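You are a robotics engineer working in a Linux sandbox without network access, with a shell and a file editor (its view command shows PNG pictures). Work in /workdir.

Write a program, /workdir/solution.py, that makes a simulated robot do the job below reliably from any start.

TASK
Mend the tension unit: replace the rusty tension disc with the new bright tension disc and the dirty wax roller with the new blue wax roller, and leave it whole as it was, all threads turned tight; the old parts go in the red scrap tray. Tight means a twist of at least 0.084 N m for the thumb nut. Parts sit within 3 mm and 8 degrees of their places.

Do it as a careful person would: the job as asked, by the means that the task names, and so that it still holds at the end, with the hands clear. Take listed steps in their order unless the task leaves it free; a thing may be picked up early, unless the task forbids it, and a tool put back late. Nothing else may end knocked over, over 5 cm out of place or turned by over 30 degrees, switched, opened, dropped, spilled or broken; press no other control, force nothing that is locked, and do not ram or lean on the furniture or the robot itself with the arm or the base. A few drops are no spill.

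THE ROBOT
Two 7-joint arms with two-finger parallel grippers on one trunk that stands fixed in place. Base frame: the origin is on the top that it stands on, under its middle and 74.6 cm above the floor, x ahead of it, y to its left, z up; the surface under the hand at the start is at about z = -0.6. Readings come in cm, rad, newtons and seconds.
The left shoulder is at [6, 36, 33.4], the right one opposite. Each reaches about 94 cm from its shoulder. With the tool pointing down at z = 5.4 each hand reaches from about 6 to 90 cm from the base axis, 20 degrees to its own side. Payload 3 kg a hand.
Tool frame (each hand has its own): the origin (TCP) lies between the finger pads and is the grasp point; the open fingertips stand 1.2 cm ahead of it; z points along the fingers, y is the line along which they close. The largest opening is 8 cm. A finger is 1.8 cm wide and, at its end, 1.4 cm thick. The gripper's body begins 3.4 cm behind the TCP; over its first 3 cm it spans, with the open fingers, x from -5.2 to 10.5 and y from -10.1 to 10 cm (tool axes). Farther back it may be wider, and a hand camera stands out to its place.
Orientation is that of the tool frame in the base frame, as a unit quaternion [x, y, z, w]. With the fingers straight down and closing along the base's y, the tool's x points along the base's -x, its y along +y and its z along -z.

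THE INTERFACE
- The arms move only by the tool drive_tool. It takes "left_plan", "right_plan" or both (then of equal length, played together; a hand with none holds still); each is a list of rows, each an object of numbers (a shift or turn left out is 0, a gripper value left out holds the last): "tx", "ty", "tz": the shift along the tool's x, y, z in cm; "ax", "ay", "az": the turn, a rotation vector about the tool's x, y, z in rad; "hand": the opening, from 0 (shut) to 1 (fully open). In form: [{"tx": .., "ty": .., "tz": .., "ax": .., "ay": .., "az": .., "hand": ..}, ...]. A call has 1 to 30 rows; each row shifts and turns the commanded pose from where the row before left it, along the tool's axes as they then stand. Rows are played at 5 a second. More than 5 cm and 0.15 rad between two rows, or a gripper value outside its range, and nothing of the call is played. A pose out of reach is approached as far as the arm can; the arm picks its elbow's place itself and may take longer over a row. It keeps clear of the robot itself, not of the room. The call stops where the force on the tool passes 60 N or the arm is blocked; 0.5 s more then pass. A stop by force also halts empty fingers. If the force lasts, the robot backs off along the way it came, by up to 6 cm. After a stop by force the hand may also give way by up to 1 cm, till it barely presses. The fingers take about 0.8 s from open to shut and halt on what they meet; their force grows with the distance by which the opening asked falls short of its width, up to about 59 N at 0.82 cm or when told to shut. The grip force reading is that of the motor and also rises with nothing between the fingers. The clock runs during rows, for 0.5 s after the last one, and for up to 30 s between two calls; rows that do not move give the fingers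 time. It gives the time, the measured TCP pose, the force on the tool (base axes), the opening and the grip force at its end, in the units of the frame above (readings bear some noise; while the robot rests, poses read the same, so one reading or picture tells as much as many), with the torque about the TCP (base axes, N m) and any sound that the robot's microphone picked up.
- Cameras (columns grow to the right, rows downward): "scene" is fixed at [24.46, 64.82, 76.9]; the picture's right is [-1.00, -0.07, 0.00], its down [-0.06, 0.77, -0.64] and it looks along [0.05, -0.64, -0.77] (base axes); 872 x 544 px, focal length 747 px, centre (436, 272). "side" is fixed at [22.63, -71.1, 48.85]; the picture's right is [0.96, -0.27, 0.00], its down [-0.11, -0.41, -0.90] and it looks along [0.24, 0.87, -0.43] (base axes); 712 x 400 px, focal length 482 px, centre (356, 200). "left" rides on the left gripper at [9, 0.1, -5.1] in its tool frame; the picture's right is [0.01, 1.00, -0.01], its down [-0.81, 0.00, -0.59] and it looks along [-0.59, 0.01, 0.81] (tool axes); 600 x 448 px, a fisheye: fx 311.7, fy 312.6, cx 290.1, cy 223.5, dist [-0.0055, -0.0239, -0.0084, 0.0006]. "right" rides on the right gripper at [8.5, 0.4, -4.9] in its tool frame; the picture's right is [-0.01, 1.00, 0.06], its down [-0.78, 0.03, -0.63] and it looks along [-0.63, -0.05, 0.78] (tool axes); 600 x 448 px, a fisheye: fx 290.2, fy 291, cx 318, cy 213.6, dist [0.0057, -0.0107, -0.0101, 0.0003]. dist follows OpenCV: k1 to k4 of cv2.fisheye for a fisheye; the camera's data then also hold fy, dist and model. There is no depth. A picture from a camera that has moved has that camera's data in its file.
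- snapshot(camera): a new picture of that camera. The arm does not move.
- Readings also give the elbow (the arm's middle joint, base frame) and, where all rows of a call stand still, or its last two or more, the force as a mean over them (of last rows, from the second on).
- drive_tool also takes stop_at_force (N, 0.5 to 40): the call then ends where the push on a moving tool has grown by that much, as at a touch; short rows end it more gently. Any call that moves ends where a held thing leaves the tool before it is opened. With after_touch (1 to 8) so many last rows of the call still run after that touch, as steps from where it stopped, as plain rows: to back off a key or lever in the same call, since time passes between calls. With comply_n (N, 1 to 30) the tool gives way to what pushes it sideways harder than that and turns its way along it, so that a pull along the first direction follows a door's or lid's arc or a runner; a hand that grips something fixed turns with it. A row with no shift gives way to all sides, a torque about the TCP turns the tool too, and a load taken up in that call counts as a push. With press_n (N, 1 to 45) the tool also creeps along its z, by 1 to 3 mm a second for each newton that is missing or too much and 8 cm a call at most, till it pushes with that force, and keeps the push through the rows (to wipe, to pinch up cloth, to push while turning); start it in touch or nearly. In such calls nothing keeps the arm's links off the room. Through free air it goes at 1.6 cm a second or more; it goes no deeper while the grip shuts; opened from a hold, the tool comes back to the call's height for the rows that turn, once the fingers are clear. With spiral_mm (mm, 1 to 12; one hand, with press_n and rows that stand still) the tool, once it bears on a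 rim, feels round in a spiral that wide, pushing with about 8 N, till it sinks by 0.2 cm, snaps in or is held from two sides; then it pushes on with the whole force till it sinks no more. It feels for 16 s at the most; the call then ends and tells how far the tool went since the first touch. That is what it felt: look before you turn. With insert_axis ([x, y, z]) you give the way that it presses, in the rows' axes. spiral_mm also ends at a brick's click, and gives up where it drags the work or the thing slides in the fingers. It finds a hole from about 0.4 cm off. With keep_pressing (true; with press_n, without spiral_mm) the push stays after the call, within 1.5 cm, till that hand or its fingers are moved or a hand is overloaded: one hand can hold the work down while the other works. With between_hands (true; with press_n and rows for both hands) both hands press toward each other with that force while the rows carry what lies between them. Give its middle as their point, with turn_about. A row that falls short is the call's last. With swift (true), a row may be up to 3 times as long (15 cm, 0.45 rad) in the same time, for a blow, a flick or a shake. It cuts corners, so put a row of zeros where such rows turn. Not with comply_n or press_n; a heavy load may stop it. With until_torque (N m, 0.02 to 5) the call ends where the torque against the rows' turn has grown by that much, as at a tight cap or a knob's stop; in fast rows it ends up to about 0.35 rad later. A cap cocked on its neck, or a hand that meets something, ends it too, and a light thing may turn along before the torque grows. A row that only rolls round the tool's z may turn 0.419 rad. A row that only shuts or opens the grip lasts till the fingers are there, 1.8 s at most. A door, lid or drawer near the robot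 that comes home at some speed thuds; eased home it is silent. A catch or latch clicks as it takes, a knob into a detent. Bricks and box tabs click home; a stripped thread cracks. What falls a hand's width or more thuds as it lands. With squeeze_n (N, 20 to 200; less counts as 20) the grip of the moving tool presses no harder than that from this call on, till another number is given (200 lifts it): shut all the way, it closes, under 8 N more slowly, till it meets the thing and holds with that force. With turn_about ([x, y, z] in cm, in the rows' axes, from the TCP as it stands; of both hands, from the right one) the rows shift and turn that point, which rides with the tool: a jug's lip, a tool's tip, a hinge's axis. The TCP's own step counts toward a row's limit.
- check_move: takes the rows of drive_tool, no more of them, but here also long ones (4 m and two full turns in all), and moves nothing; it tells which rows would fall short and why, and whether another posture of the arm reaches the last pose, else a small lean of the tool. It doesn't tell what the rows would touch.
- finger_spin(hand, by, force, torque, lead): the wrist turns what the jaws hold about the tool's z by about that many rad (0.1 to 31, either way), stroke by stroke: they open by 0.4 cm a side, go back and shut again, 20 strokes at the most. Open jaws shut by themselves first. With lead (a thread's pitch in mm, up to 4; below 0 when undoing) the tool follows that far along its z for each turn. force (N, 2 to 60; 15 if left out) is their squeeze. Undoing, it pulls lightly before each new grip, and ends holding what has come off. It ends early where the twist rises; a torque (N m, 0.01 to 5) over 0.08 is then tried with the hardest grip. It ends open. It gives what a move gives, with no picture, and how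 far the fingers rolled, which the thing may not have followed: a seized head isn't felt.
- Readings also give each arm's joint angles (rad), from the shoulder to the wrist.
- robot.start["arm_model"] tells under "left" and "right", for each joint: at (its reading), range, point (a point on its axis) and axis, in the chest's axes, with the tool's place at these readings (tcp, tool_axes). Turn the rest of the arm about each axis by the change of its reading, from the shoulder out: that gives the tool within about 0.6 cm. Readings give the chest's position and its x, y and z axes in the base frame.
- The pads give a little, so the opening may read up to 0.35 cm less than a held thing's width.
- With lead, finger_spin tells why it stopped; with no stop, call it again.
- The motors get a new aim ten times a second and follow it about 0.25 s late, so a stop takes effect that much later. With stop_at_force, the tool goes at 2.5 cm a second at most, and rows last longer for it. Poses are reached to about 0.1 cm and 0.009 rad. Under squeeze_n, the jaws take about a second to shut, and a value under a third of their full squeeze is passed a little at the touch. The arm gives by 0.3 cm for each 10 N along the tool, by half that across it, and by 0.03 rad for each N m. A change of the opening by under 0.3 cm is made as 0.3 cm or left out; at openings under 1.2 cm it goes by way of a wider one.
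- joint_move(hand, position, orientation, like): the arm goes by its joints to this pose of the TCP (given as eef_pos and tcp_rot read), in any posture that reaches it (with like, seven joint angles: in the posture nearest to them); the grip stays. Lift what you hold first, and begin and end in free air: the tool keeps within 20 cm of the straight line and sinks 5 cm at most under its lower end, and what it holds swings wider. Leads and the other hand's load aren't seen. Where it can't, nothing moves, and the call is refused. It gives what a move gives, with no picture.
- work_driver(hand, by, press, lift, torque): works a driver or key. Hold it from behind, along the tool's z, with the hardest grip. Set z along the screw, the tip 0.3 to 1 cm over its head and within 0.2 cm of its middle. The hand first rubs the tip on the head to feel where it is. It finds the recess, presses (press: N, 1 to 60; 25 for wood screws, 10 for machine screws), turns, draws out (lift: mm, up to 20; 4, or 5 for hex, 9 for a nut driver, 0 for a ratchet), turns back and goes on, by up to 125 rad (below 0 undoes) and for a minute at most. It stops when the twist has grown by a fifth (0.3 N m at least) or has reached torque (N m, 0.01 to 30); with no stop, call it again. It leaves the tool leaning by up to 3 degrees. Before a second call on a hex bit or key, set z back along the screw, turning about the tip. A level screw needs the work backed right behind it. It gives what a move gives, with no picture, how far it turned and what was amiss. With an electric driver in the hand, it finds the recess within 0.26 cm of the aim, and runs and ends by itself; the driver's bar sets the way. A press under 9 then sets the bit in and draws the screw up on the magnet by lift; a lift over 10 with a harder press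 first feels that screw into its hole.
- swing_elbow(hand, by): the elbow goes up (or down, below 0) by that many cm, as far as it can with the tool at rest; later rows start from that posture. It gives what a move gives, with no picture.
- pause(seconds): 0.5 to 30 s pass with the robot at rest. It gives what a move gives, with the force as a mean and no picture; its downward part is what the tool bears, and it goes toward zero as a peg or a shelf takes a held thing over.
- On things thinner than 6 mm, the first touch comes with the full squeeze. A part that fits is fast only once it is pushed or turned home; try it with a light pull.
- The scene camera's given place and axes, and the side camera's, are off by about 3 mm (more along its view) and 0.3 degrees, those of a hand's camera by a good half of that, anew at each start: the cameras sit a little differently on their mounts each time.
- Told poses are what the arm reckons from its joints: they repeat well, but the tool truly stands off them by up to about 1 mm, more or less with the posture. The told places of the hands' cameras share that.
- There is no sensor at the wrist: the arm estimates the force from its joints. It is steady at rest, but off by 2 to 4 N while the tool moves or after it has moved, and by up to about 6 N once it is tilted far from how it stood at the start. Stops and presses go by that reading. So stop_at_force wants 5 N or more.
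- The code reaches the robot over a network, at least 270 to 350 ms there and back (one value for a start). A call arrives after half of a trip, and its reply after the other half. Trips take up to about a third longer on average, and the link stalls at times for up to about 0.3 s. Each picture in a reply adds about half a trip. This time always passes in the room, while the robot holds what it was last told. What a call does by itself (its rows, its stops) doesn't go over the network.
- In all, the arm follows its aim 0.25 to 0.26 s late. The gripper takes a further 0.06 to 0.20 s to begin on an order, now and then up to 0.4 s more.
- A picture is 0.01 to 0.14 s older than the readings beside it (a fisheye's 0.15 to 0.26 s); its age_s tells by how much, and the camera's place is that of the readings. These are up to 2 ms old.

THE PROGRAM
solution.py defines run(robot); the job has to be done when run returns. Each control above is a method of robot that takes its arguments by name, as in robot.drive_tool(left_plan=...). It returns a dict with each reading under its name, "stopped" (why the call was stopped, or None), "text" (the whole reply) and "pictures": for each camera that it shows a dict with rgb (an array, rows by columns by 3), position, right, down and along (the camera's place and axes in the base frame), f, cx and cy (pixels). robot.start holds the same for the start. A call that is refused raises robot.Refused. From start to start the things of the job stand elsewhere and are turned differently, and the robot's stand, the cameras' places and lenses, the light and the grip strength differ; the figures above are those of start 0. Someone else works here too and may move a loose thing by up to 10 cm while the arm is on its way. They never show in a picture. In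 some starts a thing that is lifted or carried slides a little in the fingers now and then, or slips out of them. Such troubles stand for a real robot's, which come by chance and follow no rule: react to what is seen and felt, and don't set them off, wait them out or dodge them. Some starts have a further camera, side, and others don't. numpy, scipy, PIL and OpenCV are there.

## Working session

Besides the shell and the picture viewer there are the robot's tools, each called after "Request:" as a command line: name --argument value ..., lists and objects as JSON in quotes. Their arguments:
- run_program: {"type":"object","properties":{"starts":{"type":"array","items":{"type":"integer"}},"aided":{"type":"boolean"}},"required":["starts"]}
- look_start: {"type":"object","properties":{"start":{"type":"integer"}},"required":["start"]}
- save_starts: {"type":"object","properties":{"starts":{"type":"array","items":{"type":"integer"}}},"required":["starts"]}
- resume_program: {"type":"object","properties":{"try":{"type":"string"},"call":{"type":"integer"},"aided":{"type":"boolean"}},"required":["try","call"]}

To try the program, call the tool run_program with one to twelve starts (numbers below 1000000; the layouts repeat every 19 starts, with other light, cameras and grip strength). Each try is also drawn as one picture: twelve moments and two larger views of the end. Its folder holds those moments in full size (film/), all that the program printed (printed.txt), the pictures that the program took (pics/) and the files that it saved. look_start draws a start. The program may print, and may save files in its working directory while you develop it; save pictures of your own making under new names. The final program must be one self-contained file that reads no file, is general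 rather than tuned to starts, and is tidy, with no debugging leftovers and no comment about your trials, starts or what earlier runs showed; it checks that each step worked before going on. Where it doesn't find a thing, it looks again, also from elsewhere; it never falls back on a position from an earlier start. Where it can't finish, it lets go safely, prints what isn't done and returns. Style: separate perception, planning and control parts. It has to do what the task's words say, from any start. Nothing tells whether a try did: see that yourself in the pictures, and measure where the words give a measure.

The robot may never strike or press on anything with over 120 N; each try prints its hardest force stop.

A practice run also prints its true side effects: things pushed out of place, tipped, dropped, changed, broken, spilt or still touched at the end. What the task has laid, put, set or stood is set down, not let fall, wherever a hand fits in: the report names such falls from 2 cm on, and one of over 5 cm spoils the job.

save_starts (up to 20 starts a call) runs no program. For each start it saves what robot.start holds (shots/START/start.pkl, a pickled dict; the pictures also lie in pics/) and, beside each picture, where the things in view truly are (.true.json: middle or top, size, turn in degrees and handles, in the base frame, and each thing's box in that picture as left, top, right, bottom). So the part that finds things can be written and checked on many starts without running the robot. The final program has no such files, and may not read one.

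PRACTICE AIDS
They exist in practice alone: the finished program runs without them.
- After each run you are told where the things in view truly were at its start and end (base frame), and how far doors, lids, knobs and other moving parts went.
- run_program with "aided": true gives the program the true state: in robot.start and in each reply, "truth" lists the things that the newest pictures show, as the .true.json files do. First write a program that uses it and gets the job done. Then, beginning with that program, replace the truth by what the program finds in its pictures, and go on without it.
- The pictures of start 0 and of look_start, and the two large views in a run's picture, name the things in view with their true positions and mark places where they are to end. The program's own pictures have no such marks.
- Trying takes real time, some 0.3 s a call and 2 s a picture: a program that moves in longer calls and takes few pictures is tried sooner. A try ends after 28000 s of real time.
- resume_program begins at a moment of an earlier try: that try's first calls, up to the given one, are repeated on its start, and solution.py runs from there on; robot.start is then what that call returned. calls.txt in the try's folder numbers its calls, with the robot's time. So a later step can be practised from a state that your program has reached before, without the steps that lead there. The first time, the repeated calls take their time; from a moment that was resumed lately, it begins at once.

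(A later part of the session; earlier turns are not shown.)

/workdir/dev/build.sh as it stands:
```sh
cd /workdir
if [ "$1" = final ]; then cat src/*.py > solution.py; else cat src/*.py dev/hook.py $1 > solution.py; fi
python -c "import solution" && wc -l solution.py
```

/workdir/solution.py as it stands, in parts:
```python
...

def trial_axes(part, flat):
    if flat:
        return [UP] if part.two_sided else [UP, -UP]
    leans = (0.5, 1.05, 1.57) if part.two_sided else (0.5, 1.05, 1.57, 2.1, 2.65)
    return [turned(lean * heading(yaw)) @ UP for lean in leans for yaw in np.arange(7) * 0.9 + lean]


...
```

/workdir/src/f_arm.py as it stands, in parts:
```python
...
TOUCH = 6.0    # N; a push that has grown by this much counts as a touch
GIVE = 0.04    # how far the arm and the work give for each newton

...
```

```bash
cd /workdir && sed -n 1420,1852p solution.py
```

```text
            self.travel(self.worker, Stance(point + ahead * heading(yaw) + UP * height, downward(yaw)), 8.0)
            views.append(self.worker.look())
        return views

    def height_by_touch(self, top):
        """How much higher than seen a top is felt to be."""
        arm = self.worker
        arm.shut(20)
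        arm.move(Stance(top + UP * (FINGERTIP + 1.0), arm.stance.axes))
        if not arm.creep(arm.stance.raised(-2.0), 0.1):
            raise Mishap("the nut is not where it was seen")
        error = float(np.clip(arm.stance.tcp[2] - FINGERTIP - top[2], -0.5, 0.5))
        arm.move(arm.stance.raised(1.5))
        return error

    def measure_unit(self):
        """Finds both posts exactly, and on the way how the working hand's camera truly sits."""
        bench, mount = self.bench, self.worker.mount
        for rise in (3.0, 8.0):
            view = self.overlook(bench.plate.middle, rise)
            nut, cap = (view and top_part(part, view, bench) for part in (NUT, CAP))
            if nut and cap:
                break
        else:
            raise Failed("the nut or the cap is not to be seen on the unit")
        cap_views = self.views_round(cap.middle, ((-0.6, 4, 8), (-0.6, 0, 5.5), (0.6, 0, 5.5)))
        nut_views = self.views_round(nut.middle, ((1.6, 0, 4), (-1.3, 0, 4), (0, 4, 8), (0, 0, 4)))
        stud, miss = calibrate_on_stud(nut_views, nut)
        cap = fit(CAP, cap, cap_views, 0.4, size=0.03)
        nut = fit(NUT, Pose(stud - UP * NUT.height / 2, scale=gap(stud, cap.middle) / POST_SPACING), nut_views, 0.1)
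        if miss > 3 or min(nut.score, cap.score) < LIKELY or abs(cap.scale - nut.scale) > 0.04:
            raise Mishap("the views of the unit don't agree")
        error = self.height_by_touch(nut.middle + UP * NUT.half_height(nut))
        mount.shift = mount.shift - UP * error
        bench.set_posts(stud + UP * error, cap.middle)
        bench.fitted = {NUT, WEIGHT, OLD_DISC, CAP, OLD_ROLLER}
        bench.parts.update({part: bench.seat(part) for part in bench.fitted})

    def see_tray(self):
        """Finds the tray anew, as it may have been moved."""
        for rise, offset in ((8.0, None), (18.0, None), (None, 0.0), (None, 8.0)):
            views = [self.overlook(self.bench.tray.middle, rise)] if rise else self.survey(offset)
            tray = all(views) and find_tray(views, self.bench)
            if tray:
                self.bench.tray = tray
                return
        raise Failed("the scrap tray is not to be found")

    def inspect(self, part, place):
        """Looks closely for a loose part near a place; gives its pose and the views of it, or None."""
        bench, first = self.bench, self.overlook(place)
        for pose in candidates(part, first, bench, place)[:2] if first else []:
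            above = self.overlook(pose.middle) if gap(pose.middle, place) > 3 else first
            views = [view for view in (above or first, self.side_look(pose.middle)) if view]
            seen = pose_at(part, views, bench, pose.middle)
            if seen.evidence > part.proof and seen.score > LIKELY:
                return at_rest(part, seen, bench), views
            if pose.evidence > 2 * part.proof and np.sin(pose.tilt) < 0.3:    # plain from above, hidden from the side
                return at_rest(part, pose, bench), views[:1]
        return None

    def inspect_post(self, part, least=SEATED):
        """Looks for a part on its post; gives its pose if that has some least score, or None."""
        looks = [self.side_look(self.bench.post(part), turn) for turn in (0.0, 1.3)]
        views = [view for view in looks if view]
        pose = pose_on_post(part, views, self.bench) if views else None
        return at_rest(part, pose, self.bench) if pose and pose.score > least else None

    def places_to_try(self, part):
        if part in self.bench.parts:
            self.bench.last_place[part] = self.bench.parts.pop(part).middle
        if part in self.bench.last_place:
            yield from [self.bench.last_place[part]] * 2
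        for offset in (0.0, 8.0):
            places = likely_places(part, self.survey(offset), self.bench)
            yield from [place for place in places if not self.bench.has_double(part, place)][:3]
            yield self.bench.post(part)

    def locate(self, part):
        """Finds a part wherever it is; gives its pose and the views of it."""
        for place in self.places_to_try(part):
            pose, views = self.inspect(part, place) or (None, [])
            if pose is None and self.bench.is_at_post(part, place):
                pose = self.inspect_post(part, SURE if part is NEW_DISC else SEATED)    # the bed disc is bright too
            if pose is not None:
                self.bench.parts[part] = pose
                return pose, views
        raise Failed(f"the {part.name} is not to be found")

    def check_seat(self, part):
        """Makes sure that a part sits in its place on the unit."""
        pose, seat = self.inspect_post(part), self.bench.seat(part)
        if pose is None or abs(pose.middle[2] - seat.middle[2]) > 0.3 or pose.tilt > 0.12:
            raise Mishap(f"the {part.name} does not sit in its place")
        self.bench.fitted.add(part)
        self.bench.parts[part] = seat


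class Handler(Finder):
    """Takes parts, holds them and puts them down."""

    def pick(self, part):
        """Takes a part from wherever it is; gives the arm that holds it."""
        for arm in self.arms:
            if arm.part is part:
                return arm
        pose, views = (self.bench.seat(part), []) if part in self.bench.fitted else self.locate(part)
        cover = self.bench.cover(part)
        if cover:
            self.lay_aside(self.pick(cover))
            raise Mishap(f"the {part.name} lay under the {cover.name}")
        for ways, slack, least in GRASP_CHOICES:
            for arm in self.arms_for(pose.middle):
                grasp = self.first_in_reach(arm, grasps(arm.limb, self.bench, part, pose, ways, slack, least))
                if grasp is not None:
                    self.take(arm, part, self.reach_for(arm, part, pose, views, grasp, slack))
                    return arm
        self.bench.barred.clear()
        raise Mishap(f"no hand gets at the {part.name}")

    def reach_for(self, arm, part, pose, views, grasp, slack):
        """Brings the open fingers round a part, with a last look on the way; gives the part's pose."""
        near = grasp.backed(2.8)
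        self.travel(arm, near, part.width(grasp.local(pose)) + slack)
        if arm.creep(near, 0.4, 10) > 0.5:
            self.bench.barred.append(grasp)
            raise Mishap(f"something is in the way to the {part.name}")
        if views:
            view = arm.look()
            seen = refit(part, pose, [view], 0.25)
            if seen.score > LIKELY:
                seen = at_rest(part, refit(part, seen, [view] + [v for v in views if v.mount is arm.mount]), self.bench)
                grasp, pose = grasp.shifted(seen.middle - pose.middle), seen
            elif all(gap(pose.middle, place) > 0.5 for place in self.bench.missed):    # found twice, it is only hidden
                self.bench.missed.append(pose.middle)
                raise Mishap(f"the {part.name} is not to be seen where it was")
        if arm.creep(grasp, 0.12) > 0.45:
            self.bench.barred.append(grasp)
            raise Mishap(f"the fingers don't get round the {part.name}")
        return pose

    def take(self, arm, part, pose):
        """Grips the part between the open fingers and brings it up to the cruising height."""
        bench, at_post = self.bench, self.bench.is_at_post(part, pose.middle)
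        bench.fitted.discard(part)
        held = arm.stance.local(pose)
        if at_post and part is NUT:
            self.unscrew(arm)
        if at_post:
            bench.parts.pop(part)
        arm.grip(part, held, SQUEEZE.get(part, 30))
        bench.parts.pop(part, None)
        if at_post and (part is OLD_DISC or (part is WEIGHT and OLD_DISC in bench.fitted)):
            self.loosen(arm)
        if at_post:
            self.draw_off(arm)
        else:
            if bench.parts_at(pose.middle):
                arm.creep(tipped(part, held, arm.stance), force=15)
            self.rise(arm)

    def unscrew(self, arm):
        """Undoes the nut between the open fingers, unless it only lies on the end of the stud."""
        arm.shut(SQUEEZE[NUT])
        spins = (arm.spin(by=-25, force=25, lead=-THREAD_LEAD) for _ in range(6))
        if arm.withstands_pull() and not any("come off" in ending for ending in spins):
            raise Mishap("the thumb nut does not come off")

    def loosen(self, arm):
        """Lifts the held part a little way up the stud, and wiggles it as long as a disc clings to it."""
        arm.move(arm.stance.raised(1.6), step=0.4)
        for _ in range(6):
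            if not is_followed(arm.part, arm.look(), self.bench):
                return
            arm.wiggle()

    def draw_off(self, arm):
        """Draws the held part straight up along its post."""
        arm.move(arm.stance.at_least(self.bench.post(arm.part)[2] + 2.8), step=0.4)
        arm.move(arm.stance.at_least(cruise_height(self.bench)))

    def see_hold(self, arm):
        """Looks how the part sits in the fingers now; gives the view, and whether the part was made out."""
        view = arm.look()
        pose = pose_in_hand(arm.part, arm.stance.world(arm.held), view)
        if pose.score > LIKELY:
            arm.held = arm.stance.local(pose)
        return view, pose.score > LIKELY

    def let_go(self, arm):
        """Opens the fingers a little and draws the hand back; a part that clings to them is put down again."""
        part, down, opening = arm.part, arm.stance, arm.opening + 1.1
        self.bench.parts[part] = replace(down.world(arm.held), score=SURE)
        for _ in range(8):
            arm.open_to(opening)
            arm.move(down.backed(2.5), step=1.5)
            if pose_on_finger(part, arm.held, arm.look()).score < SURE:
                break
            arm.creep(down, 0.2)
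            arm.shut(20)
        else:
            arm.open_to(opening)
        self.rise(arm)

    def set_down(self, arm, spots, ground):
        """Lays the held part on one of some spots, if a look shows the bare ground's colour there."""
        part = arm.part
        self.see_hold(arm)
        stance = self.first_in_reach(arm, lowerings(arm.limb, self.bench, part, arm.held, spots))
        if stance is None:
            raise Mishap(f"there is no room to put the {part.name} down")
        spot = stance.world(arm.held).middle
        spot = at_height(spot, self.bench.ground(spot))
        self.travel(arm, stance)
        view, _ = self.see_hold(arm)
        if view.sees(footprint(part, spot)).mean() < 0.7:
            view = self.overlook(spot, arms=[arm]) or view
            self.travel(arm, stance)
        if not is_bare(view, footprint(part, spot), ground):
            self.bench.shunned.append(spot)
            raise Mishap(f"the spot for the {part.name} is taken")
        stance = lowering(part, arm.held, stance.axes, spot)
        arm.move(stance.raised(3.5))
        if arm.creep(stance.raised(0.7), 0.25) > 0.3:
            self.bench.shunned.append(spot)
            raise Mishap(f"the {part.name} met something on the way down")
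        arm.creep(stance.raised(-1.0), 0.12)
        self.let_go(arm)

    def lay_aside(self, arm):
        self.set_down(arm, free_spots(self.bench, arm.part, [arm.limb, self.worker.limb]), GREY)

    def hand_over(self, giver):
        """Passes the held part to the other hand, which takes it by its other end."""
        taker, part = self.other(giver), giver.part
        self.travel(giver, handover_stance(giver.limb))
        self.see_hold(giver)
        pose = giver.stance.world(giver.held)
        grasp = takeover_stance(part, giver.held, giver.stance)
        if not taker.reaches([grasp.backed(6.0)]):
            self.lay_aside(giver)
            raise Mishap(f"the other hand does not get at the {part.name}")
        taker.move(grasp.backed(6.0), opening=giver.opening + 2.0)
        taker.move(grasp.backed(2.8))
        seen = refit(part, pose, [taker.look()], 0.25)
        if seen.score > LIKELY:
            grasp, pose = grasp.shifted(seen.middle - pose.middle), seen
        try:
            taker.creep(grasp, 0.3, force=10)
            taker.grip(part, taker.stance.local(pose), SQUEEZE.get(part, 30))
            giver.open_to(giver.opening + 2.0)
        finally:
            taker.move(taker.stance.backed(10.0))

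    def fetch(self, part, any_way_up=False):
        """Gets a part into the working hand."""
        for _ in range(5):
            arm = self.pick(part)
            if is_upside_down(part, arm.held) and not any_way_up:
                self.hand_over(arm)
            elif arm is self.helper:
                self.lay_aside(arm)
            else:
                return
        raise Mishap(f"the {part.name} does not come to lie the right way up")

    def line_up(self, arm, stance):
        """Brings the held part just over its post; gives the stance that seats it, or None if it is held badly."""
        part, entry = arm.part, self.bench.entry(arm.part)
        for _ in range(3):
            arm.move(stance.raised(entry + 1.2), step=1.0)
            if not (self.see_hold(arm)[1] and is_handy(part, arm.held)):
                return None
            stance = squared(arm.held, stance.axes, self.bench.seat(part))
            if gap(stance.tcp, arm.stance.tcp) < 0.25:
                break
        arm.move(stance.raised(entry + 0.5), step=0.3)
        return stance

    def enter(self, arm, mouth, spiral):
        """Lowers the held part past the stance in which it meets its post's end; gives whether it went on."""
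        arm.creep(mouth.raised(-0.7), 0.15)
        if arm.part is NUT or arm.stance.tcp[2] > mouth.tcp[2] - 0.5:
            arm.press(8, spiral_mm=spiral)
        return self.start_thread(arm) if arm.part is NUT else arm.stance.tcp[2] < mouth.tcp[2] - 0.5

    def start_thread(self, arm):
        """Turns the held nut till a light pull shows that its thread has caught; gives whether it did."""
        for turn in (0.15, 0.25, 0.25):
            stance = arm.stance
            arm.drive([{"az": turn}] * 6, press_n=5)
            if arm.withstands_pull():
                return True
            arm.move(stance.raised(0.3), step=0.2)
        return False

    def thread_on(self, part):
        """Fetches a part and starts it on its post; gives the stance that seats it."""
        arm = self.worker
        self.fetch(part)
        handy = self.see_hold(arm)[1] and is_handy(part, arm.held)
        stance = self.first_in_reach(arm, seatings(arm.limb, self.bench, part, arm.held)) if handy else None
        if stance:
            self.travel(arm, stance)
        for spiral in (2, 3, 5):
            stance = stance and self.line_up(arm, stance)
            if stance and self.enter(arm, stance.raised(self.bench.entry(part)), spiral):
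                return stance
        self.draw_off(arm)
        self.lay_aside(arm)
        raise Mishap(f"the {part.name} did not go on its post as it was held")


class Job(Handler):
    """The steps of the repair."""

    def remove(self, part):
        self.lay_aside(self.pick(part))

    def scrap(self, part):
        self.see_tray()
        self.fetch(part, any_way_up=True)
        self.set_down(self.worker, tray_spots(self.bench), RED)

    def check_scrap(self, part):
        """Makes sure that an old part still lies in the tray."""
        self.see_tray()
        if self.bench.tray.beside(self.locate(part)[0].middle) > -1.5:
            self.scrap(part)
            raise Mishap(f"the {part.name} did not lie in the tray")

    def install(self, part):
        arm, home = self.worker, self.thread_on(part)
        if arm.creep(home.raised(-0.4), 0.25) > 0.75:
            arm.press(8, spiral_mm=2)
        self.let_go(arm)
        self.check_seat(part)

    def install_cap(self):
        arm, home = self.worker, self.thread_on(CAP)
        arm.creep(home.raised(-0.6), 0.15)
        self.let_go(arm)
        if not (arm.snapped or self.push_cap(arm)):
            raise Mishap("the retaining cap did not snap home")
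        self.check_seat(CAP)

    def push_cap(self, arm):
        """Pushes on the cap with the shut fingertips, ever harder; gives whether it was heard to snap home."""
        seat = self.bench.seat(CAP)
        arm.shut(20)
        arm.move(Stance(seat.middle + UP * (CAP.half_height(seat) + FINGERTIP + 1.6), downward(arm.stance.yaw)))
        for force, step in CAP_PUSHES:
            if not arm.snapped and arm.creep(arm.stance.raised(-2.6), step, force) < 0.3:
                break
        self.rise(arm)
        return arm.snapped

    def install_nut(self):
        arm, home = self.worker, self.thread_on(NUT)
        self.bench.parts[NUT], arm.part = self.bench.seat(NUT), None
        tight = any(arm.spin(by=25, force=20, lead=THREAD_LEAD, torque=SPIN_TWIST) and self.tighten(arm)
                    for _ in range(8) if arm.stance.tcp[2] > home.tcp[2] - 0.5)
        arm.open_to(2 * NUT.radius + 1.2)
        self.rise(arm)
        if not tight:
            raise Mishap("the thumb nut did not get tight")
        self.check_seat(NUT)

    def tighten(self, arm):
        """Nudges the nut on till it bears twice the twist asked for, three times running; gives whether it does."""
        arm.drive([{"az": -6 * NUDGE}] * 4 + [{}])
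        running = 0
        for _ in range(24):
            running = running + 1 if arm.nudge(NUDGE) > 2 * TIGHT else 0
            if running == 3:
                return True
        return False

    def attempt(self, step, *arguments, tries=10):
        """Does a step, and does it again from where things then are if something goes wrong."""
        for _ in range(tries):
            try:
                return step(*arguments)
            except (Mishap, self.worker.robot.Refused) as mishap:
                print(f"Trying again: {mishap}.")
                reason = mishap
                if isinstance(mishap, Slipped):
                    self.bench.parts[mishap.part] = mishap.pose
        raise Failed(reason)

    def clear_hand(self, arm):
        """Puts down what a hand still holds, and takes the hand away from the work."""
        if arm.part:
            try:
                self.lay_aside(arm)
            except Mishap:
                if arm.part:
                    arm.creep(arm.stance.raised(self.bench.table - arm.stance.tcp[2]), 0.25)
                    self.let_go(arm)
        self.rest(arm)

    def run(self):
        steps = [("find the unit and the tray", self.map_bench),
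                 ("measure the unit", self.measure_unit),
                 ("take the thumb nut off", self.remove, NUT),
                 ("take the weight off", self.remove, WEIGHT),
                 ("scrap the rusty disc", self.scrap, OLD_DISC),
                 ("fit the new disc", self.install, NEW_DISC),
                 ("put the weight back", self.install, WEIGHT),
                 ("screw the thumb nut tight", self.install_nut),
                 ("take the cap off", self.remove, CAP),
                 ("scrap the dirty roller", self.scrap, OLD_ROLLER),
                 ("fit the new roller", self.install, NEW_ROLLER),
                 ("press the cap back on", self.install_cap),
                 ("check that the rusty disc is in the tray", self.check_scrap, OLD_DISC),
                 ("check that the dirty roller is in the tray", self.check_scrap, OLD_ROLLER)]
        try:
            while steps:
                self.attempt(*steps[0][1:])
                steps.pop(0)
            print("The tension unit is mended.")
        except Exception as failure:
            print(f"Stopped, as {failure}. Not done: {'; '.join(step[0] for step in steps)}.")
        finally:
            for arm in self.arms:
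                try:
                    self.attempt(self.clear_hand, arm, tries=3)
                except Failed as failure:
                    print(f"The {arm.hand} hand is not clear, as {failure}.")


def run(robot):
    Job(robot).run()
```

```bash
cd /workdir && sed -i 's|^GIVE = 0.04    # how far the arm and the work give for each newton|GIVE = 0.04    # cm that the arm and the work give for each newton|' src/f_arm.py && sed -i 's/trial_axes/likely_axes/g' src/*.py && sh dev/build.sh final && awk 'length>120' solution.py | head && python -m py_compile solution.py && grep -n "GIVE =\|likely_axes" solution.py; md5sum solution.py
```

```text
1852 solution.py
706:def likely_axes(part, flat):
719:                     frame=frame) for axis in likely_axes(part, flat)]
1152:GIVE = 0.04    # cm that the arm and the work give for each newton
5c60caa664966099ed1e23dde5ba70b8  solution.py
```

Request:
run_program --starts '[100,101,102,103,104,105,106,107,108,109]'

```text
start 100: the program ran to its end; ended at 1065 s after 374 calls; force stops 0; side effects: none; picture: runs/052_start100/film.png
truly, at the start (base frame, cm): bed disc middle [34.9, 16.1, 3.6], turned -89.0 degrees; bright tension disc middle [33.6, 31.0, 0.4], turned 47.0 degrees; tension weight middle [34.9, 16.1, 5.2], turned -89.0 degrees; blue wax roller middle [46.3, 40.3, -0.2], turned 166.0 degrees; thumb nut middle [34.9, 16.1, 7.3], turned -89.0 degrees; retaining cap middle [35.1, 6.5, 5.9], turned -89.0 degrees; rusty tension disc middle [34.9, 16.1, 4.5], turned -89.0 degrees; dirty wax roller middle [35.1, 6.5, 4.1], turned -89.0 degrees; scrap top [38.2, -19.3, -0.5], turned -76.0 degrees; leaflet middle [61.7, 4.8, 13.3], turned -77.0 degrees; red scrap tray middle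 [38.2, -19.3, 0.5], turned -76.0 degrees
truly, at the end (base frame, cm): bed disc middle [34.9, 16.0, 3.6], turned -88.0 degrees; bright tension disc middle [34.9, 16.0, 4.5], turned 48.0 degrees; tension weight middle [34.9, 16.1, 5.2], turned -88.0 degrees; blue wax roller middle [35.0, 6.5, 4.1], turned -177.0 degrees; thumb nut middle [34.9, 16.1, 7.3], turned 66.0 degrees; retaining cap middle [35.1, 6.5, 5.9], turned -89.0 degrees; rusty tension disc middle [37.6, -16.5, -0.1], turned -88.0 degrees; dirty wax roller middle [38.9, -22.1, 0.2], turned -90.0 degrees; scrap top [38.2, -19.3, -0.5], turned -76.0 degrees; red scrap tray middle [38.2, -19.3, 0.5], turned -76.0 degrees
The tension unit is mended.

start 101: the program ran to its end; ended at 1090 s after 375 calls; force stops 0; side effects: none; picture: runs/052_start101/film.png
truly, at the start (base frame, cm): bed disc middle [40.0, 19.8, 3.6], turned -96.0 degrees; bright tension disc middle [27.7, 23.7, -0.5], turned 153.0 degrees; tension weight middle [40.0, 19.8, 5.2], turned -96.0 degrees; blue wax roller middle [47.9, 52.3, 0.9], turned -160.0 degrees; thumb nut middle [40.0, 19.8, 7.3], turned -96.0 degrees; retaining cap middle [39.0, 10.2, 5.9], turned -96.0 degrees; rusty tension disc middle [40.0, 19.8, 4.4], turned -96.0 degrees; dirty wax roller middle [39.0, 10.2, 4.1], turned -96.0 degrees; scrap top [37.3, -16.5, -0.6], turned -83.0 degrees; leaflet middle [63.3, 6.0, 12.3], turned -82.0 degrees; red scrap tray middle [37.3, -16.5, 0.5], turned -83.0 degrees
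truly, at the end (base frame, cm): bed disc middle [40.0, 19.8, 3.6], turned -96.0 degrees; bright tension disc middle [40.0, 19.7, 4.4], turned 138.0 degrees; tension weight middle [40.0, 19.7, 5.2], turned -96.0 degrees; blue wax roller middle [39.0, 10.2, 4.1], turned 87.0 degrees; thumb nut middle [40.0, 19.8, 7.3], turned 139.0 degrees; retaining cap middle [39.0, 10.2, 5.9], turned -95.0 degrees; rusty tension disc middle [37.0, -13.8, -0.1], turned -98.0 degrees; dirty wax roller middle [37.6, -19.1, 0.2], turned -96.0 degrees; scrap top [37.3, -16.5, -0.6], turned -83.0 degrees
The tension unit is mended.

start 102: the program ran to its end; ended at 1174 s after 380 calls; force stops 0; side effects: none; picture: runs/052_start102/film.png
truly, at the start (base frame, cm): bed disc middle [34.4, 17.4, 4.5], turned -95.0 degrees; bright tension disc middle [24.4, 18.5, 0.3], turned 12.0 degrees; tension weight middle [34.4, 17.4, 6.1], turned -95.0 degrees; blue wax roller middle [32.2, 48.9, 1.2], turned -89.0 degrees; thumb nut middle [34.4, 17.4, 8.3], turned -95.0 degrees; retaining cap middle [33.5, 7.5, 6.8], turned -95.0 degrees; rusty tension disc middle [34.4, 17.4, 5.4], turned -95.0 degrees; dirty wax roller middle [33.5, 7.5, 5.0], turned -95.0 degrees; scrap top [33.0, -18.8, 0.2], turned -114.0 degrees; leaflet middle [58.0, 3.4, 12.7], turned -101.0 degrees; red scrap tray middle [33.0, -18.8, 1.4], turned -114.0 degrees
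truly, at the end (base frame, cm): bed disc middle [34.4, 17.4, 4.5], turned -102.0 degrees; bright tension disc middle [34.4, 17.4, 5.4], turned 38.0 degrees; tension weight middle [34.4, 17.4, 6.1], turned -104.0 degrees; blue wax roller middle [33.6, 7.5, 5.0], turned 172.0 degrees; thumb nut middle [34.4, 17.4, 8.3], turned 105.0 degrees; retaining cap middle [33.5, 7.5, 6.8], turned -109.0 degrees; rusty tension disc middle [34.2, -16.4, 0.7], turned -126.0 degrees; dirty wax roller middle [32.0, -21.5, 1.0], turned -125.0 degrees; scrap top [33.0, -18.8, 0.2], turned -114.0 degrees; red scrap tray middle [33.0, -18.8, 1.4], turned -114.0 degrees
The tension unit is mended.

start 103: the program ran to its end; ended at 1141 s after 392 calls; force stops 0; side effects: none; picture: runs/052_start103/film.png
truly, at the start (base frame, cm): bed disc middle [36.6, 15.6, 4.4], turned -88.0 degrees; bright tension disc middle [22.8, 29.9, 0.2], turned -154.0 degrees; tension weight middle [36.6, 15.6, 6.0], turned -88.0 degrees; blue wax roller middle [47.1, 41.2, 0.5], turned 92.0 degrees; thumb nut middle [36.6, 15.6, 8.1], turned -88.0 degrees; retaining cap middle [37.0, 5.7, 6.7], turned -88.0 degrees; rusty tension disc middle [36.6, 15.6, 5.2], turned -88.0 degrees; dirty wax roller middle [37.0, 5.7, 4.8], turned -88.0 degrees; scrap top [38.1, -17.7, 0.0], turned -95.0 degrees; leaflet middle [63.7, 8.6, 14.0], turned -73.0 degrees; red scrap tray middle [38.1, -17.7, 1.1], turned -95.0 degrees
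truly, at the end (base frame, cm): bed disc middle [36.6, 15.6, 4.4], turned -88.0 degrees; bright tension disc middle [36.7, 15.6, 5.2], turned 146.0 degrees; tension weight middle [36.6, 15.7, 6.0], turned -86.0 degrees; blue wax roller middle [37.0, 5.7, 4.8], turned 92.0 degrees; thumb nut middle [36.6, 15.6, 8.1], turned 177.0 degrees; retaining cap middle [37.0, 5.7, 6.7], turned -119.0 degrees; rusty tension disc middle [38.2, -14.9, 0.5], turned -102.0 degrees; dirty wax roller middle [37.8, -20.6, 0.8], turned -104.0 degrees; scrap top [38.1, -17.7, 0.0], turned -95.0 degrees; red scrap tray middle [38.1, -17.7, 1.1], turned -95.0 degrees
Trying again: the retaining cap is not to be seen where it was.
The tension unit is mended.

start 104: the program ran to its end; ended at 1054 s after 377 calls; force stops 0; side effects: none; picture: runs/052_start104/film.png
truly, at the start (base frame, cm): bed disc middle [35.0, 10.4, 4.2], turned -89.0 degrees; bright tension disc middle [48.9, 32.5, 0.1], turned 13.0 degrees; tension weight middle [35.0, 10.4, 5.7], turned -89.0 degrees; blue wax roller middle [43.0, 21.5, 0.4], turned 102.0 degrees; thumb nut middle [35.0, 10.4, 7.8], turned -89.0 degrees; retaining cap middle [35.2, 0.8, 6.4], turned -89.0 degrees; rusty tension disc middle [35.0, 10.4, 5.0], turned -89.0 degrees; dirty wax roller middle [35.2, 0.8, 4.6], turned -89.0 degrees; scrap top [37.6, -22.1, 0.0], turned -75.0 degrees; leaflet middle [66.5, -3.9, 11.8], turned -87.0 degrees; red scrap tray middle [37.6, -22.1, 1.2], turned -75.0 degrees
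truly, at the end (base frame, cm): bed disc middle [35.0, 10.3, 4.2], turned -89.0 degrees; bright tension disc middle [35.0, 10.4, 5.0], turned -33.0 degrees; tension weight middle [35.0, 10.3, 5.7], turned -74.0 degrees; blue wax roller middle [35.2, 0.8, 4.6], turned 178.0 degrees; thumb nut middle [35.0, 10.4, 7.8], turned 114.0 degrees; retaining cap middle [35.2, 0.8, 6.4], turned -89.0 degrees; rusty tension disc middle [38.4, -24.7, 0.5], turned -89.0 degrees; dirty wax roller middle [37.0, -19.4, 0.8], turned -59.0 degrees; scrap top [37.6, -22.1, 0.0], turned -75.0 degrees; red scrap tray middle [37.6, -22.1, 1.2], turned -75.0 degrees
The tension unit is mended.

start 105: the program ran to its end; ended at 1219 s after 415 calls; force stops 0; side effects: none; picture: runs/052_start105/film.png
truly, at the start (base frame, cm): bed disc middle [25.9, 17.3, 3.7], turned -85.0 degrees; bright tension disc middle [42.1, 49.7, -0.4], turned -161.0 degrees; tension weight middle [25.9, 17.3, 5.2], turned -85.0 degrees; blue wax roller middle [35.4, 39.4, -0.1], turned 175.0 degrees; thumb nut middle [25.9, 17.3, 7.2], turned -85.0 degrees; retaining cap middle [26.8, 7.9, 5.8], turned -85.0 degrees; rusty tension disc middle [25.9, 17.3, 4.5], turned -85.0 degrees; dirty wax roller middle [26.8, 7.9, 4.1], turned -85.0 degrees; scrap top [28.5, -15.7, -0.4], turned -86.0 degrees; leaflet middle [55.4, 14.3, 12.1], turned -80.0 degrees
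truly, at the end (base frame, cm): bed disc middle [26.0, 17.3, 3.7], turned -85.0 degrees; bright tension disc middle [25.9, 17.3, 4.5], turned 150.0 degrees; tension weight middle [25.9, 17.3, 5.2], turned -180.0 degrees; blue wax roller middle [26.8, 7.8, 4.1], turned -174.0 degrees; thumb nut middle [25.9, 17.3, 7.2], turned 117.0 degrees; retaining cap middle [26.8, 7.9, 5.8], turned -80.0 degrees; rusty tension disc middle [28.4, -13.0, 0.0], turned -104.0 degrees; dirty wax roller middle [28.8, -18.5, 0.3], turned -85.0 degrees; scrap top [28.5, -15.7, -0.4], turned -86.0 degrees
Trying again: the tension weight is not to be seen where it was.
The tension unit is mended.

start 106: the program ran to its end; ended at 1134 s after 377 calls; force stops 0; side effects: none; picture: runs/052_start106/film.png
truly, at the start (base frame, cm): bed disc middle [31.1, 18.7, 4.2], turned -91.0 degrees; bright tension disc middle [21.3, 24.2, 0.2], turned 24.0 degrees; tension weight middle [31.1, 18.7, 5.8], turned -91.0 degrees; blue wax roller middle [31.7, 39.8, 1.6], turned -9.0 degrees; thumb nut middle [31.1, 18.7, 7.9], turned -91.0 degrees; retaining cap middle [30.9, 9.1, 6.5], turned -91.0 degrees; rusty tension disc middle [31.1, 18.7, 5.1], turned -91.0 degrees; dirty wax roller middle [30.9, 9.1, 4.7], turned -91.0 degrees; scrap top [31.0, -17.3, 0.1], turned -109.0 degrees; leaflet middle [57.3, 15.5, 13.8], turned -103.0 degrees; red scrap tray middle [31.0, -17.3, 1.1], turned -109.0 degrees
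truly, at the end (base frame, cm): bed disc middle [31.1, 18.7, 4.2], turned -91.0 degrees; bright tension disc middle [31.2, 18.7, 5.1], turned 70.0 degrees; tension weight middle [31.1, 18.7, 5.8], turned -91.0 degrees; blue wax roller middle [30.9, 9.0, 4.7], turned -92.0 degrees; thumb nut middle [31.1, 18.7, 7.9], turned 155.0 degrees; retaining cap middle [30.9, 9.1, 6.6], turned -93.0 degrees; rusty tension disc middle [31.9, -14.7, 0.5], turned -125.0 degrees; dirty wax roller middle [30.1, -20.0, 0.8], turned -121.0 degrees; scrap top [31.0, -17.3, 0.1], turned -109.0 degrees
The tension unit is mended.

start 107: the program ran to its end; ended at 1064 s after 367 calls; force stops 0; side effects: none; picture: runs/052_start107/film.png
truly, at the start (base frame, cm): bed disc middle [35.4, 5.3, 4.2], turned -91.0 degrees; bright tension disc middle [52.0, 15.1, 0.0], turned -156.0 degrees; tension weight middle [35.4, 5.3, 5.7], turned -91.0 degrees; blue wax roller middle [44.1, -2.6, 0.3], turned 154.0 degrees; thumb nut middle [35.4, 5.3, 7.8], turned -91.0 degrees; retaining cap middle [35.2, -4.5, 6.4], turned -91.0 degrees; rusty tension disc middle [35.4, 5.3, 5.0], turned -91.0 degrees; dirty wax roller middle [35.2, -4.5, 4.6], turned -91.0 degrees; scrap top [37.5, -29.5, -0.1], turned -78.0 degrees; leaflet middle [68.7, 0.5, 13.6], turned -89.0 degrees; red scrap tray middle [37.5, -29.5, 1.0], turned -78.0 degrees
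truly, at the end (base frame, cm): bed disc middle [35.4, 5.3, 4.1], turned -92.0 degrees; bright tension disc middle [35.4, 5.3, 5.0], turned -126.0 degrees; tension weight middle [35.4, 5.3, 5.7], turned -91.0 degrees; blue wax roller middle [35.2, -4.5, 4.6], turned 88.0 degrees; thumb nut middle [35.4, 5.3, 7.8], turned -173.0 degrees; retaining cap middle [35.2, -4.5, 6.4], turned -91.0 degrees; rusty tension disc middle [37.0, -26.8, 0.4], turned -92.0 degrees; dirty wax roller middle [38.2, -32.3, 0.7], turned -76.0 degrees; scrap top [37.6, -29.5, -0.1], turned -78.0 degrees; red scrap tray middle [37.6, -29.5, 1.0], turned -78.0 degrees
Trying again: the thumb nut is not to be seen where it was.
The tension unit is mended.

start 108: the program ran to its end; ended at 1196 s after 402 calls; force stops 0; side effects: none; picture: runs/052_start108/film.png
truly, at the start (base frame, cm): bed disc middle [39.4, 19.4, 4.2], turned -95.0 degrees; bright tension disc middle [31.5, 6.3, 0.1], turned 133.0 degrees; tension weight middle [39.4, 19.4, 5.8], turned -95.0 degrees; blue wax roller middle [44.6, 38.2, 1.6], turned -143.0 degrees; thumb nut middle [39.4, 19.4, 7.9], turned -95.0 degrees; retaining cap middle [38.5, 9.7, 6.5], turned -95.0 degrees; rusty tension disc middle [39.4, 19.4, 5.1], turned -95.0 degrees; dirty wax roller middle [38.5, 9.7, 4.7], turned -95.0 degrees; scrap top [37.6, -15.5, 0.0], turned -101.0 degrees; leaflet middle [63.3, 3.3, 14.0], turned -95.0 degrees; red scrap tray middle [37.6, -15.5, 1.1], turned -101.0 degrees
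truly, at the end (base frame, cm): bed disc middle [39.4, 19.3, 4.2], turned -95.0 degrees; bright tension disc middle [39.3, 19.4, 5.1], turned -152.0 degrees; tension weight middle [39.4, 19.3, 5.8], turned -91.0 degrees; blue wax roller middle [38.5, 9.7, 4.7], turned 172.0 degrees; thumb nut middle [39.4, 19.4, 7.9], turned 51.0 degrees; retaining cap middle [38.5, 9.7, 6.5], turned -95.0 degrees; rusty tension disc middle [38.0, -12.8, 0.5], turned -125.0 degrees; dirty wax roller middle [37.1, -18.2, 0.8], turned -125.0 degrees; scrap top [37.6, -15.5, 0.0], turned -101.0 degrees
Trying again: the thumb nut is not to be seen where it was.
The tension unit is mended.

start 109: the program ran to its end; ended at 1190 s after 429 calls; force stops 0; side effects: none; picture: runs/052_start109/film.png
truly, at the start (base frame, cm): bed disc middle [32.5, 19.6, 4.3], turned -86.0 degrees; bright tension disc middle [27.0, 58.9, 0.3], turned 36.0 degrees; tension weight middle [32.5, 19.6, 5.8], turned -86.0 degrees; blue wax roller middle [40.0, 35.8, 0.6], turned 52.0 degrees; thumb nut middle [32.5, 19.6, 7.9], turned -86.0 degrees; retaining cap middle [33.1, 10.3, 6.5], turned -86.0 degrees; rusty tension disc middle [32.5, 19.6, 5.1], turned -86.0 degrees; dirty wax roller middle [33.1, 10.3, 4.8], turned -86.0 degrees; scrap top [36.7, -16.4, 0.3], turned -88.0 degrees; leaflet middle [60.3, 25.0, 13.2], turned -73.0 degrees; red scrap tray middle [36.7, -16.4, 1.3], turned -88.0 degrees
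truly, at the end (base frame, cm): bed disc middle [32.4, 19.7, 4.3], turned -86.0 degrees; bright tension disc middle [32.5, 19.7, 5.1], turned -40.0 degrees; tension weight middle [32.4, 19.6, 5.8], turned -85.0 degrees; blue wax roller middle [33.1, 10.3, 4.8], turned 3.0 degrees; thumb nut middle [32.5, 19.6, 7.9], turned 115.0 degrees; retaining cap middle [33.1, 10.2, 6.6], turned -83.0 degrees; rusty tension disc middle [36.6, -13.7, 0.7], turned -83.0 degrees; dirty wax roller middle [36.8, -19.3, 1.0], turned -86.0 degrees; scrap top [36.7, -16.4, 0.3], turned -88.0 degrees
Trying again: the thumb nut is not to be seen where it was.
The tension unit is mended.
```

View /workdir/runs/052_start105/film.png

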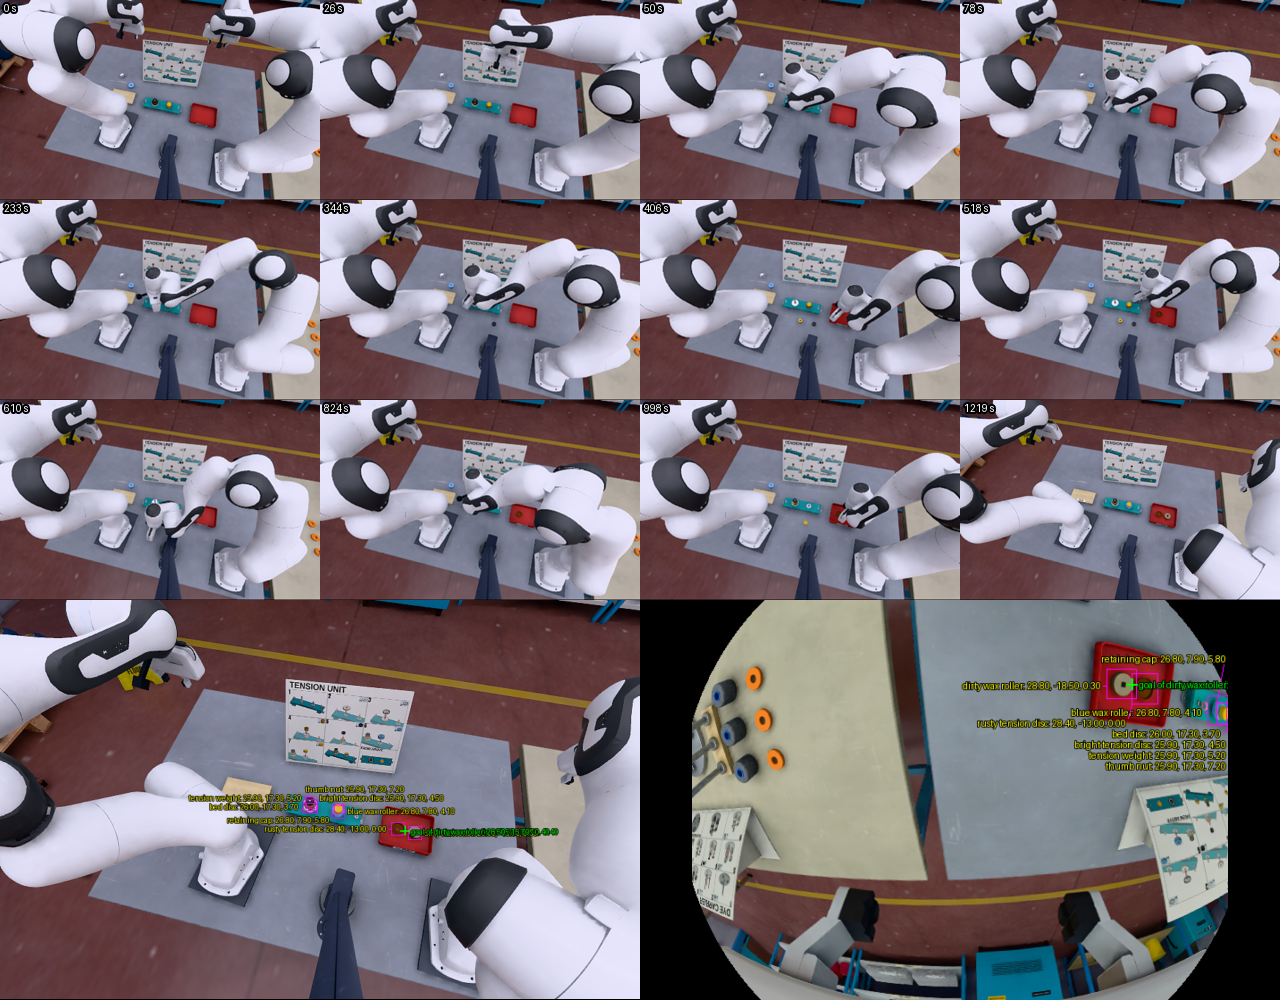

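```bash
cd /workdir && ls runs/052_start109 runs/052_start109/film | head -40; grep -n -i "spin" runs/052_start109/calls.txt | head -20; tail -3 runs/052_start109/calls.txt | cut -c1-300; for d in runs/052_*; do echo $d $(grep -c -i -E "thud|crack" $d/calls.txt); done
```

```text
runs/052_start109:
calls.txt
film
film.png
pics
printed.txt
solution.py

runs/052_start109/film:
00_0s.png
01_24s.png
02_47s.png
03_76s.png
04_276s.png
05_330s.png
06_416s.png
07_494s.png
08_615s.png
09_819s.png
10_966s.png
11_1190s.png
41:41 144.8 s finger_spin
42:42 212.0 s finger_spin
43:43 276.2 s finger_spin
44:44 295.8 s finger_spin
241:241 755.1 s finger_spin
242:242 819.2 s finger_spin
243:243 868.1 s finger_spin
427 1186.5 s drive_tool
428 1186.7 s snapshot
429 1190.1 s drive_tool
runs/052_start100 0
runs/052_start101 0
runs/052_start102 0
runs/052_start103 0
runs/052_start104 0
runs/052_start105 0
runs/052_start106 0
runs/052_start107 0
runs/052_start108 0
runs/052_start109 0
```

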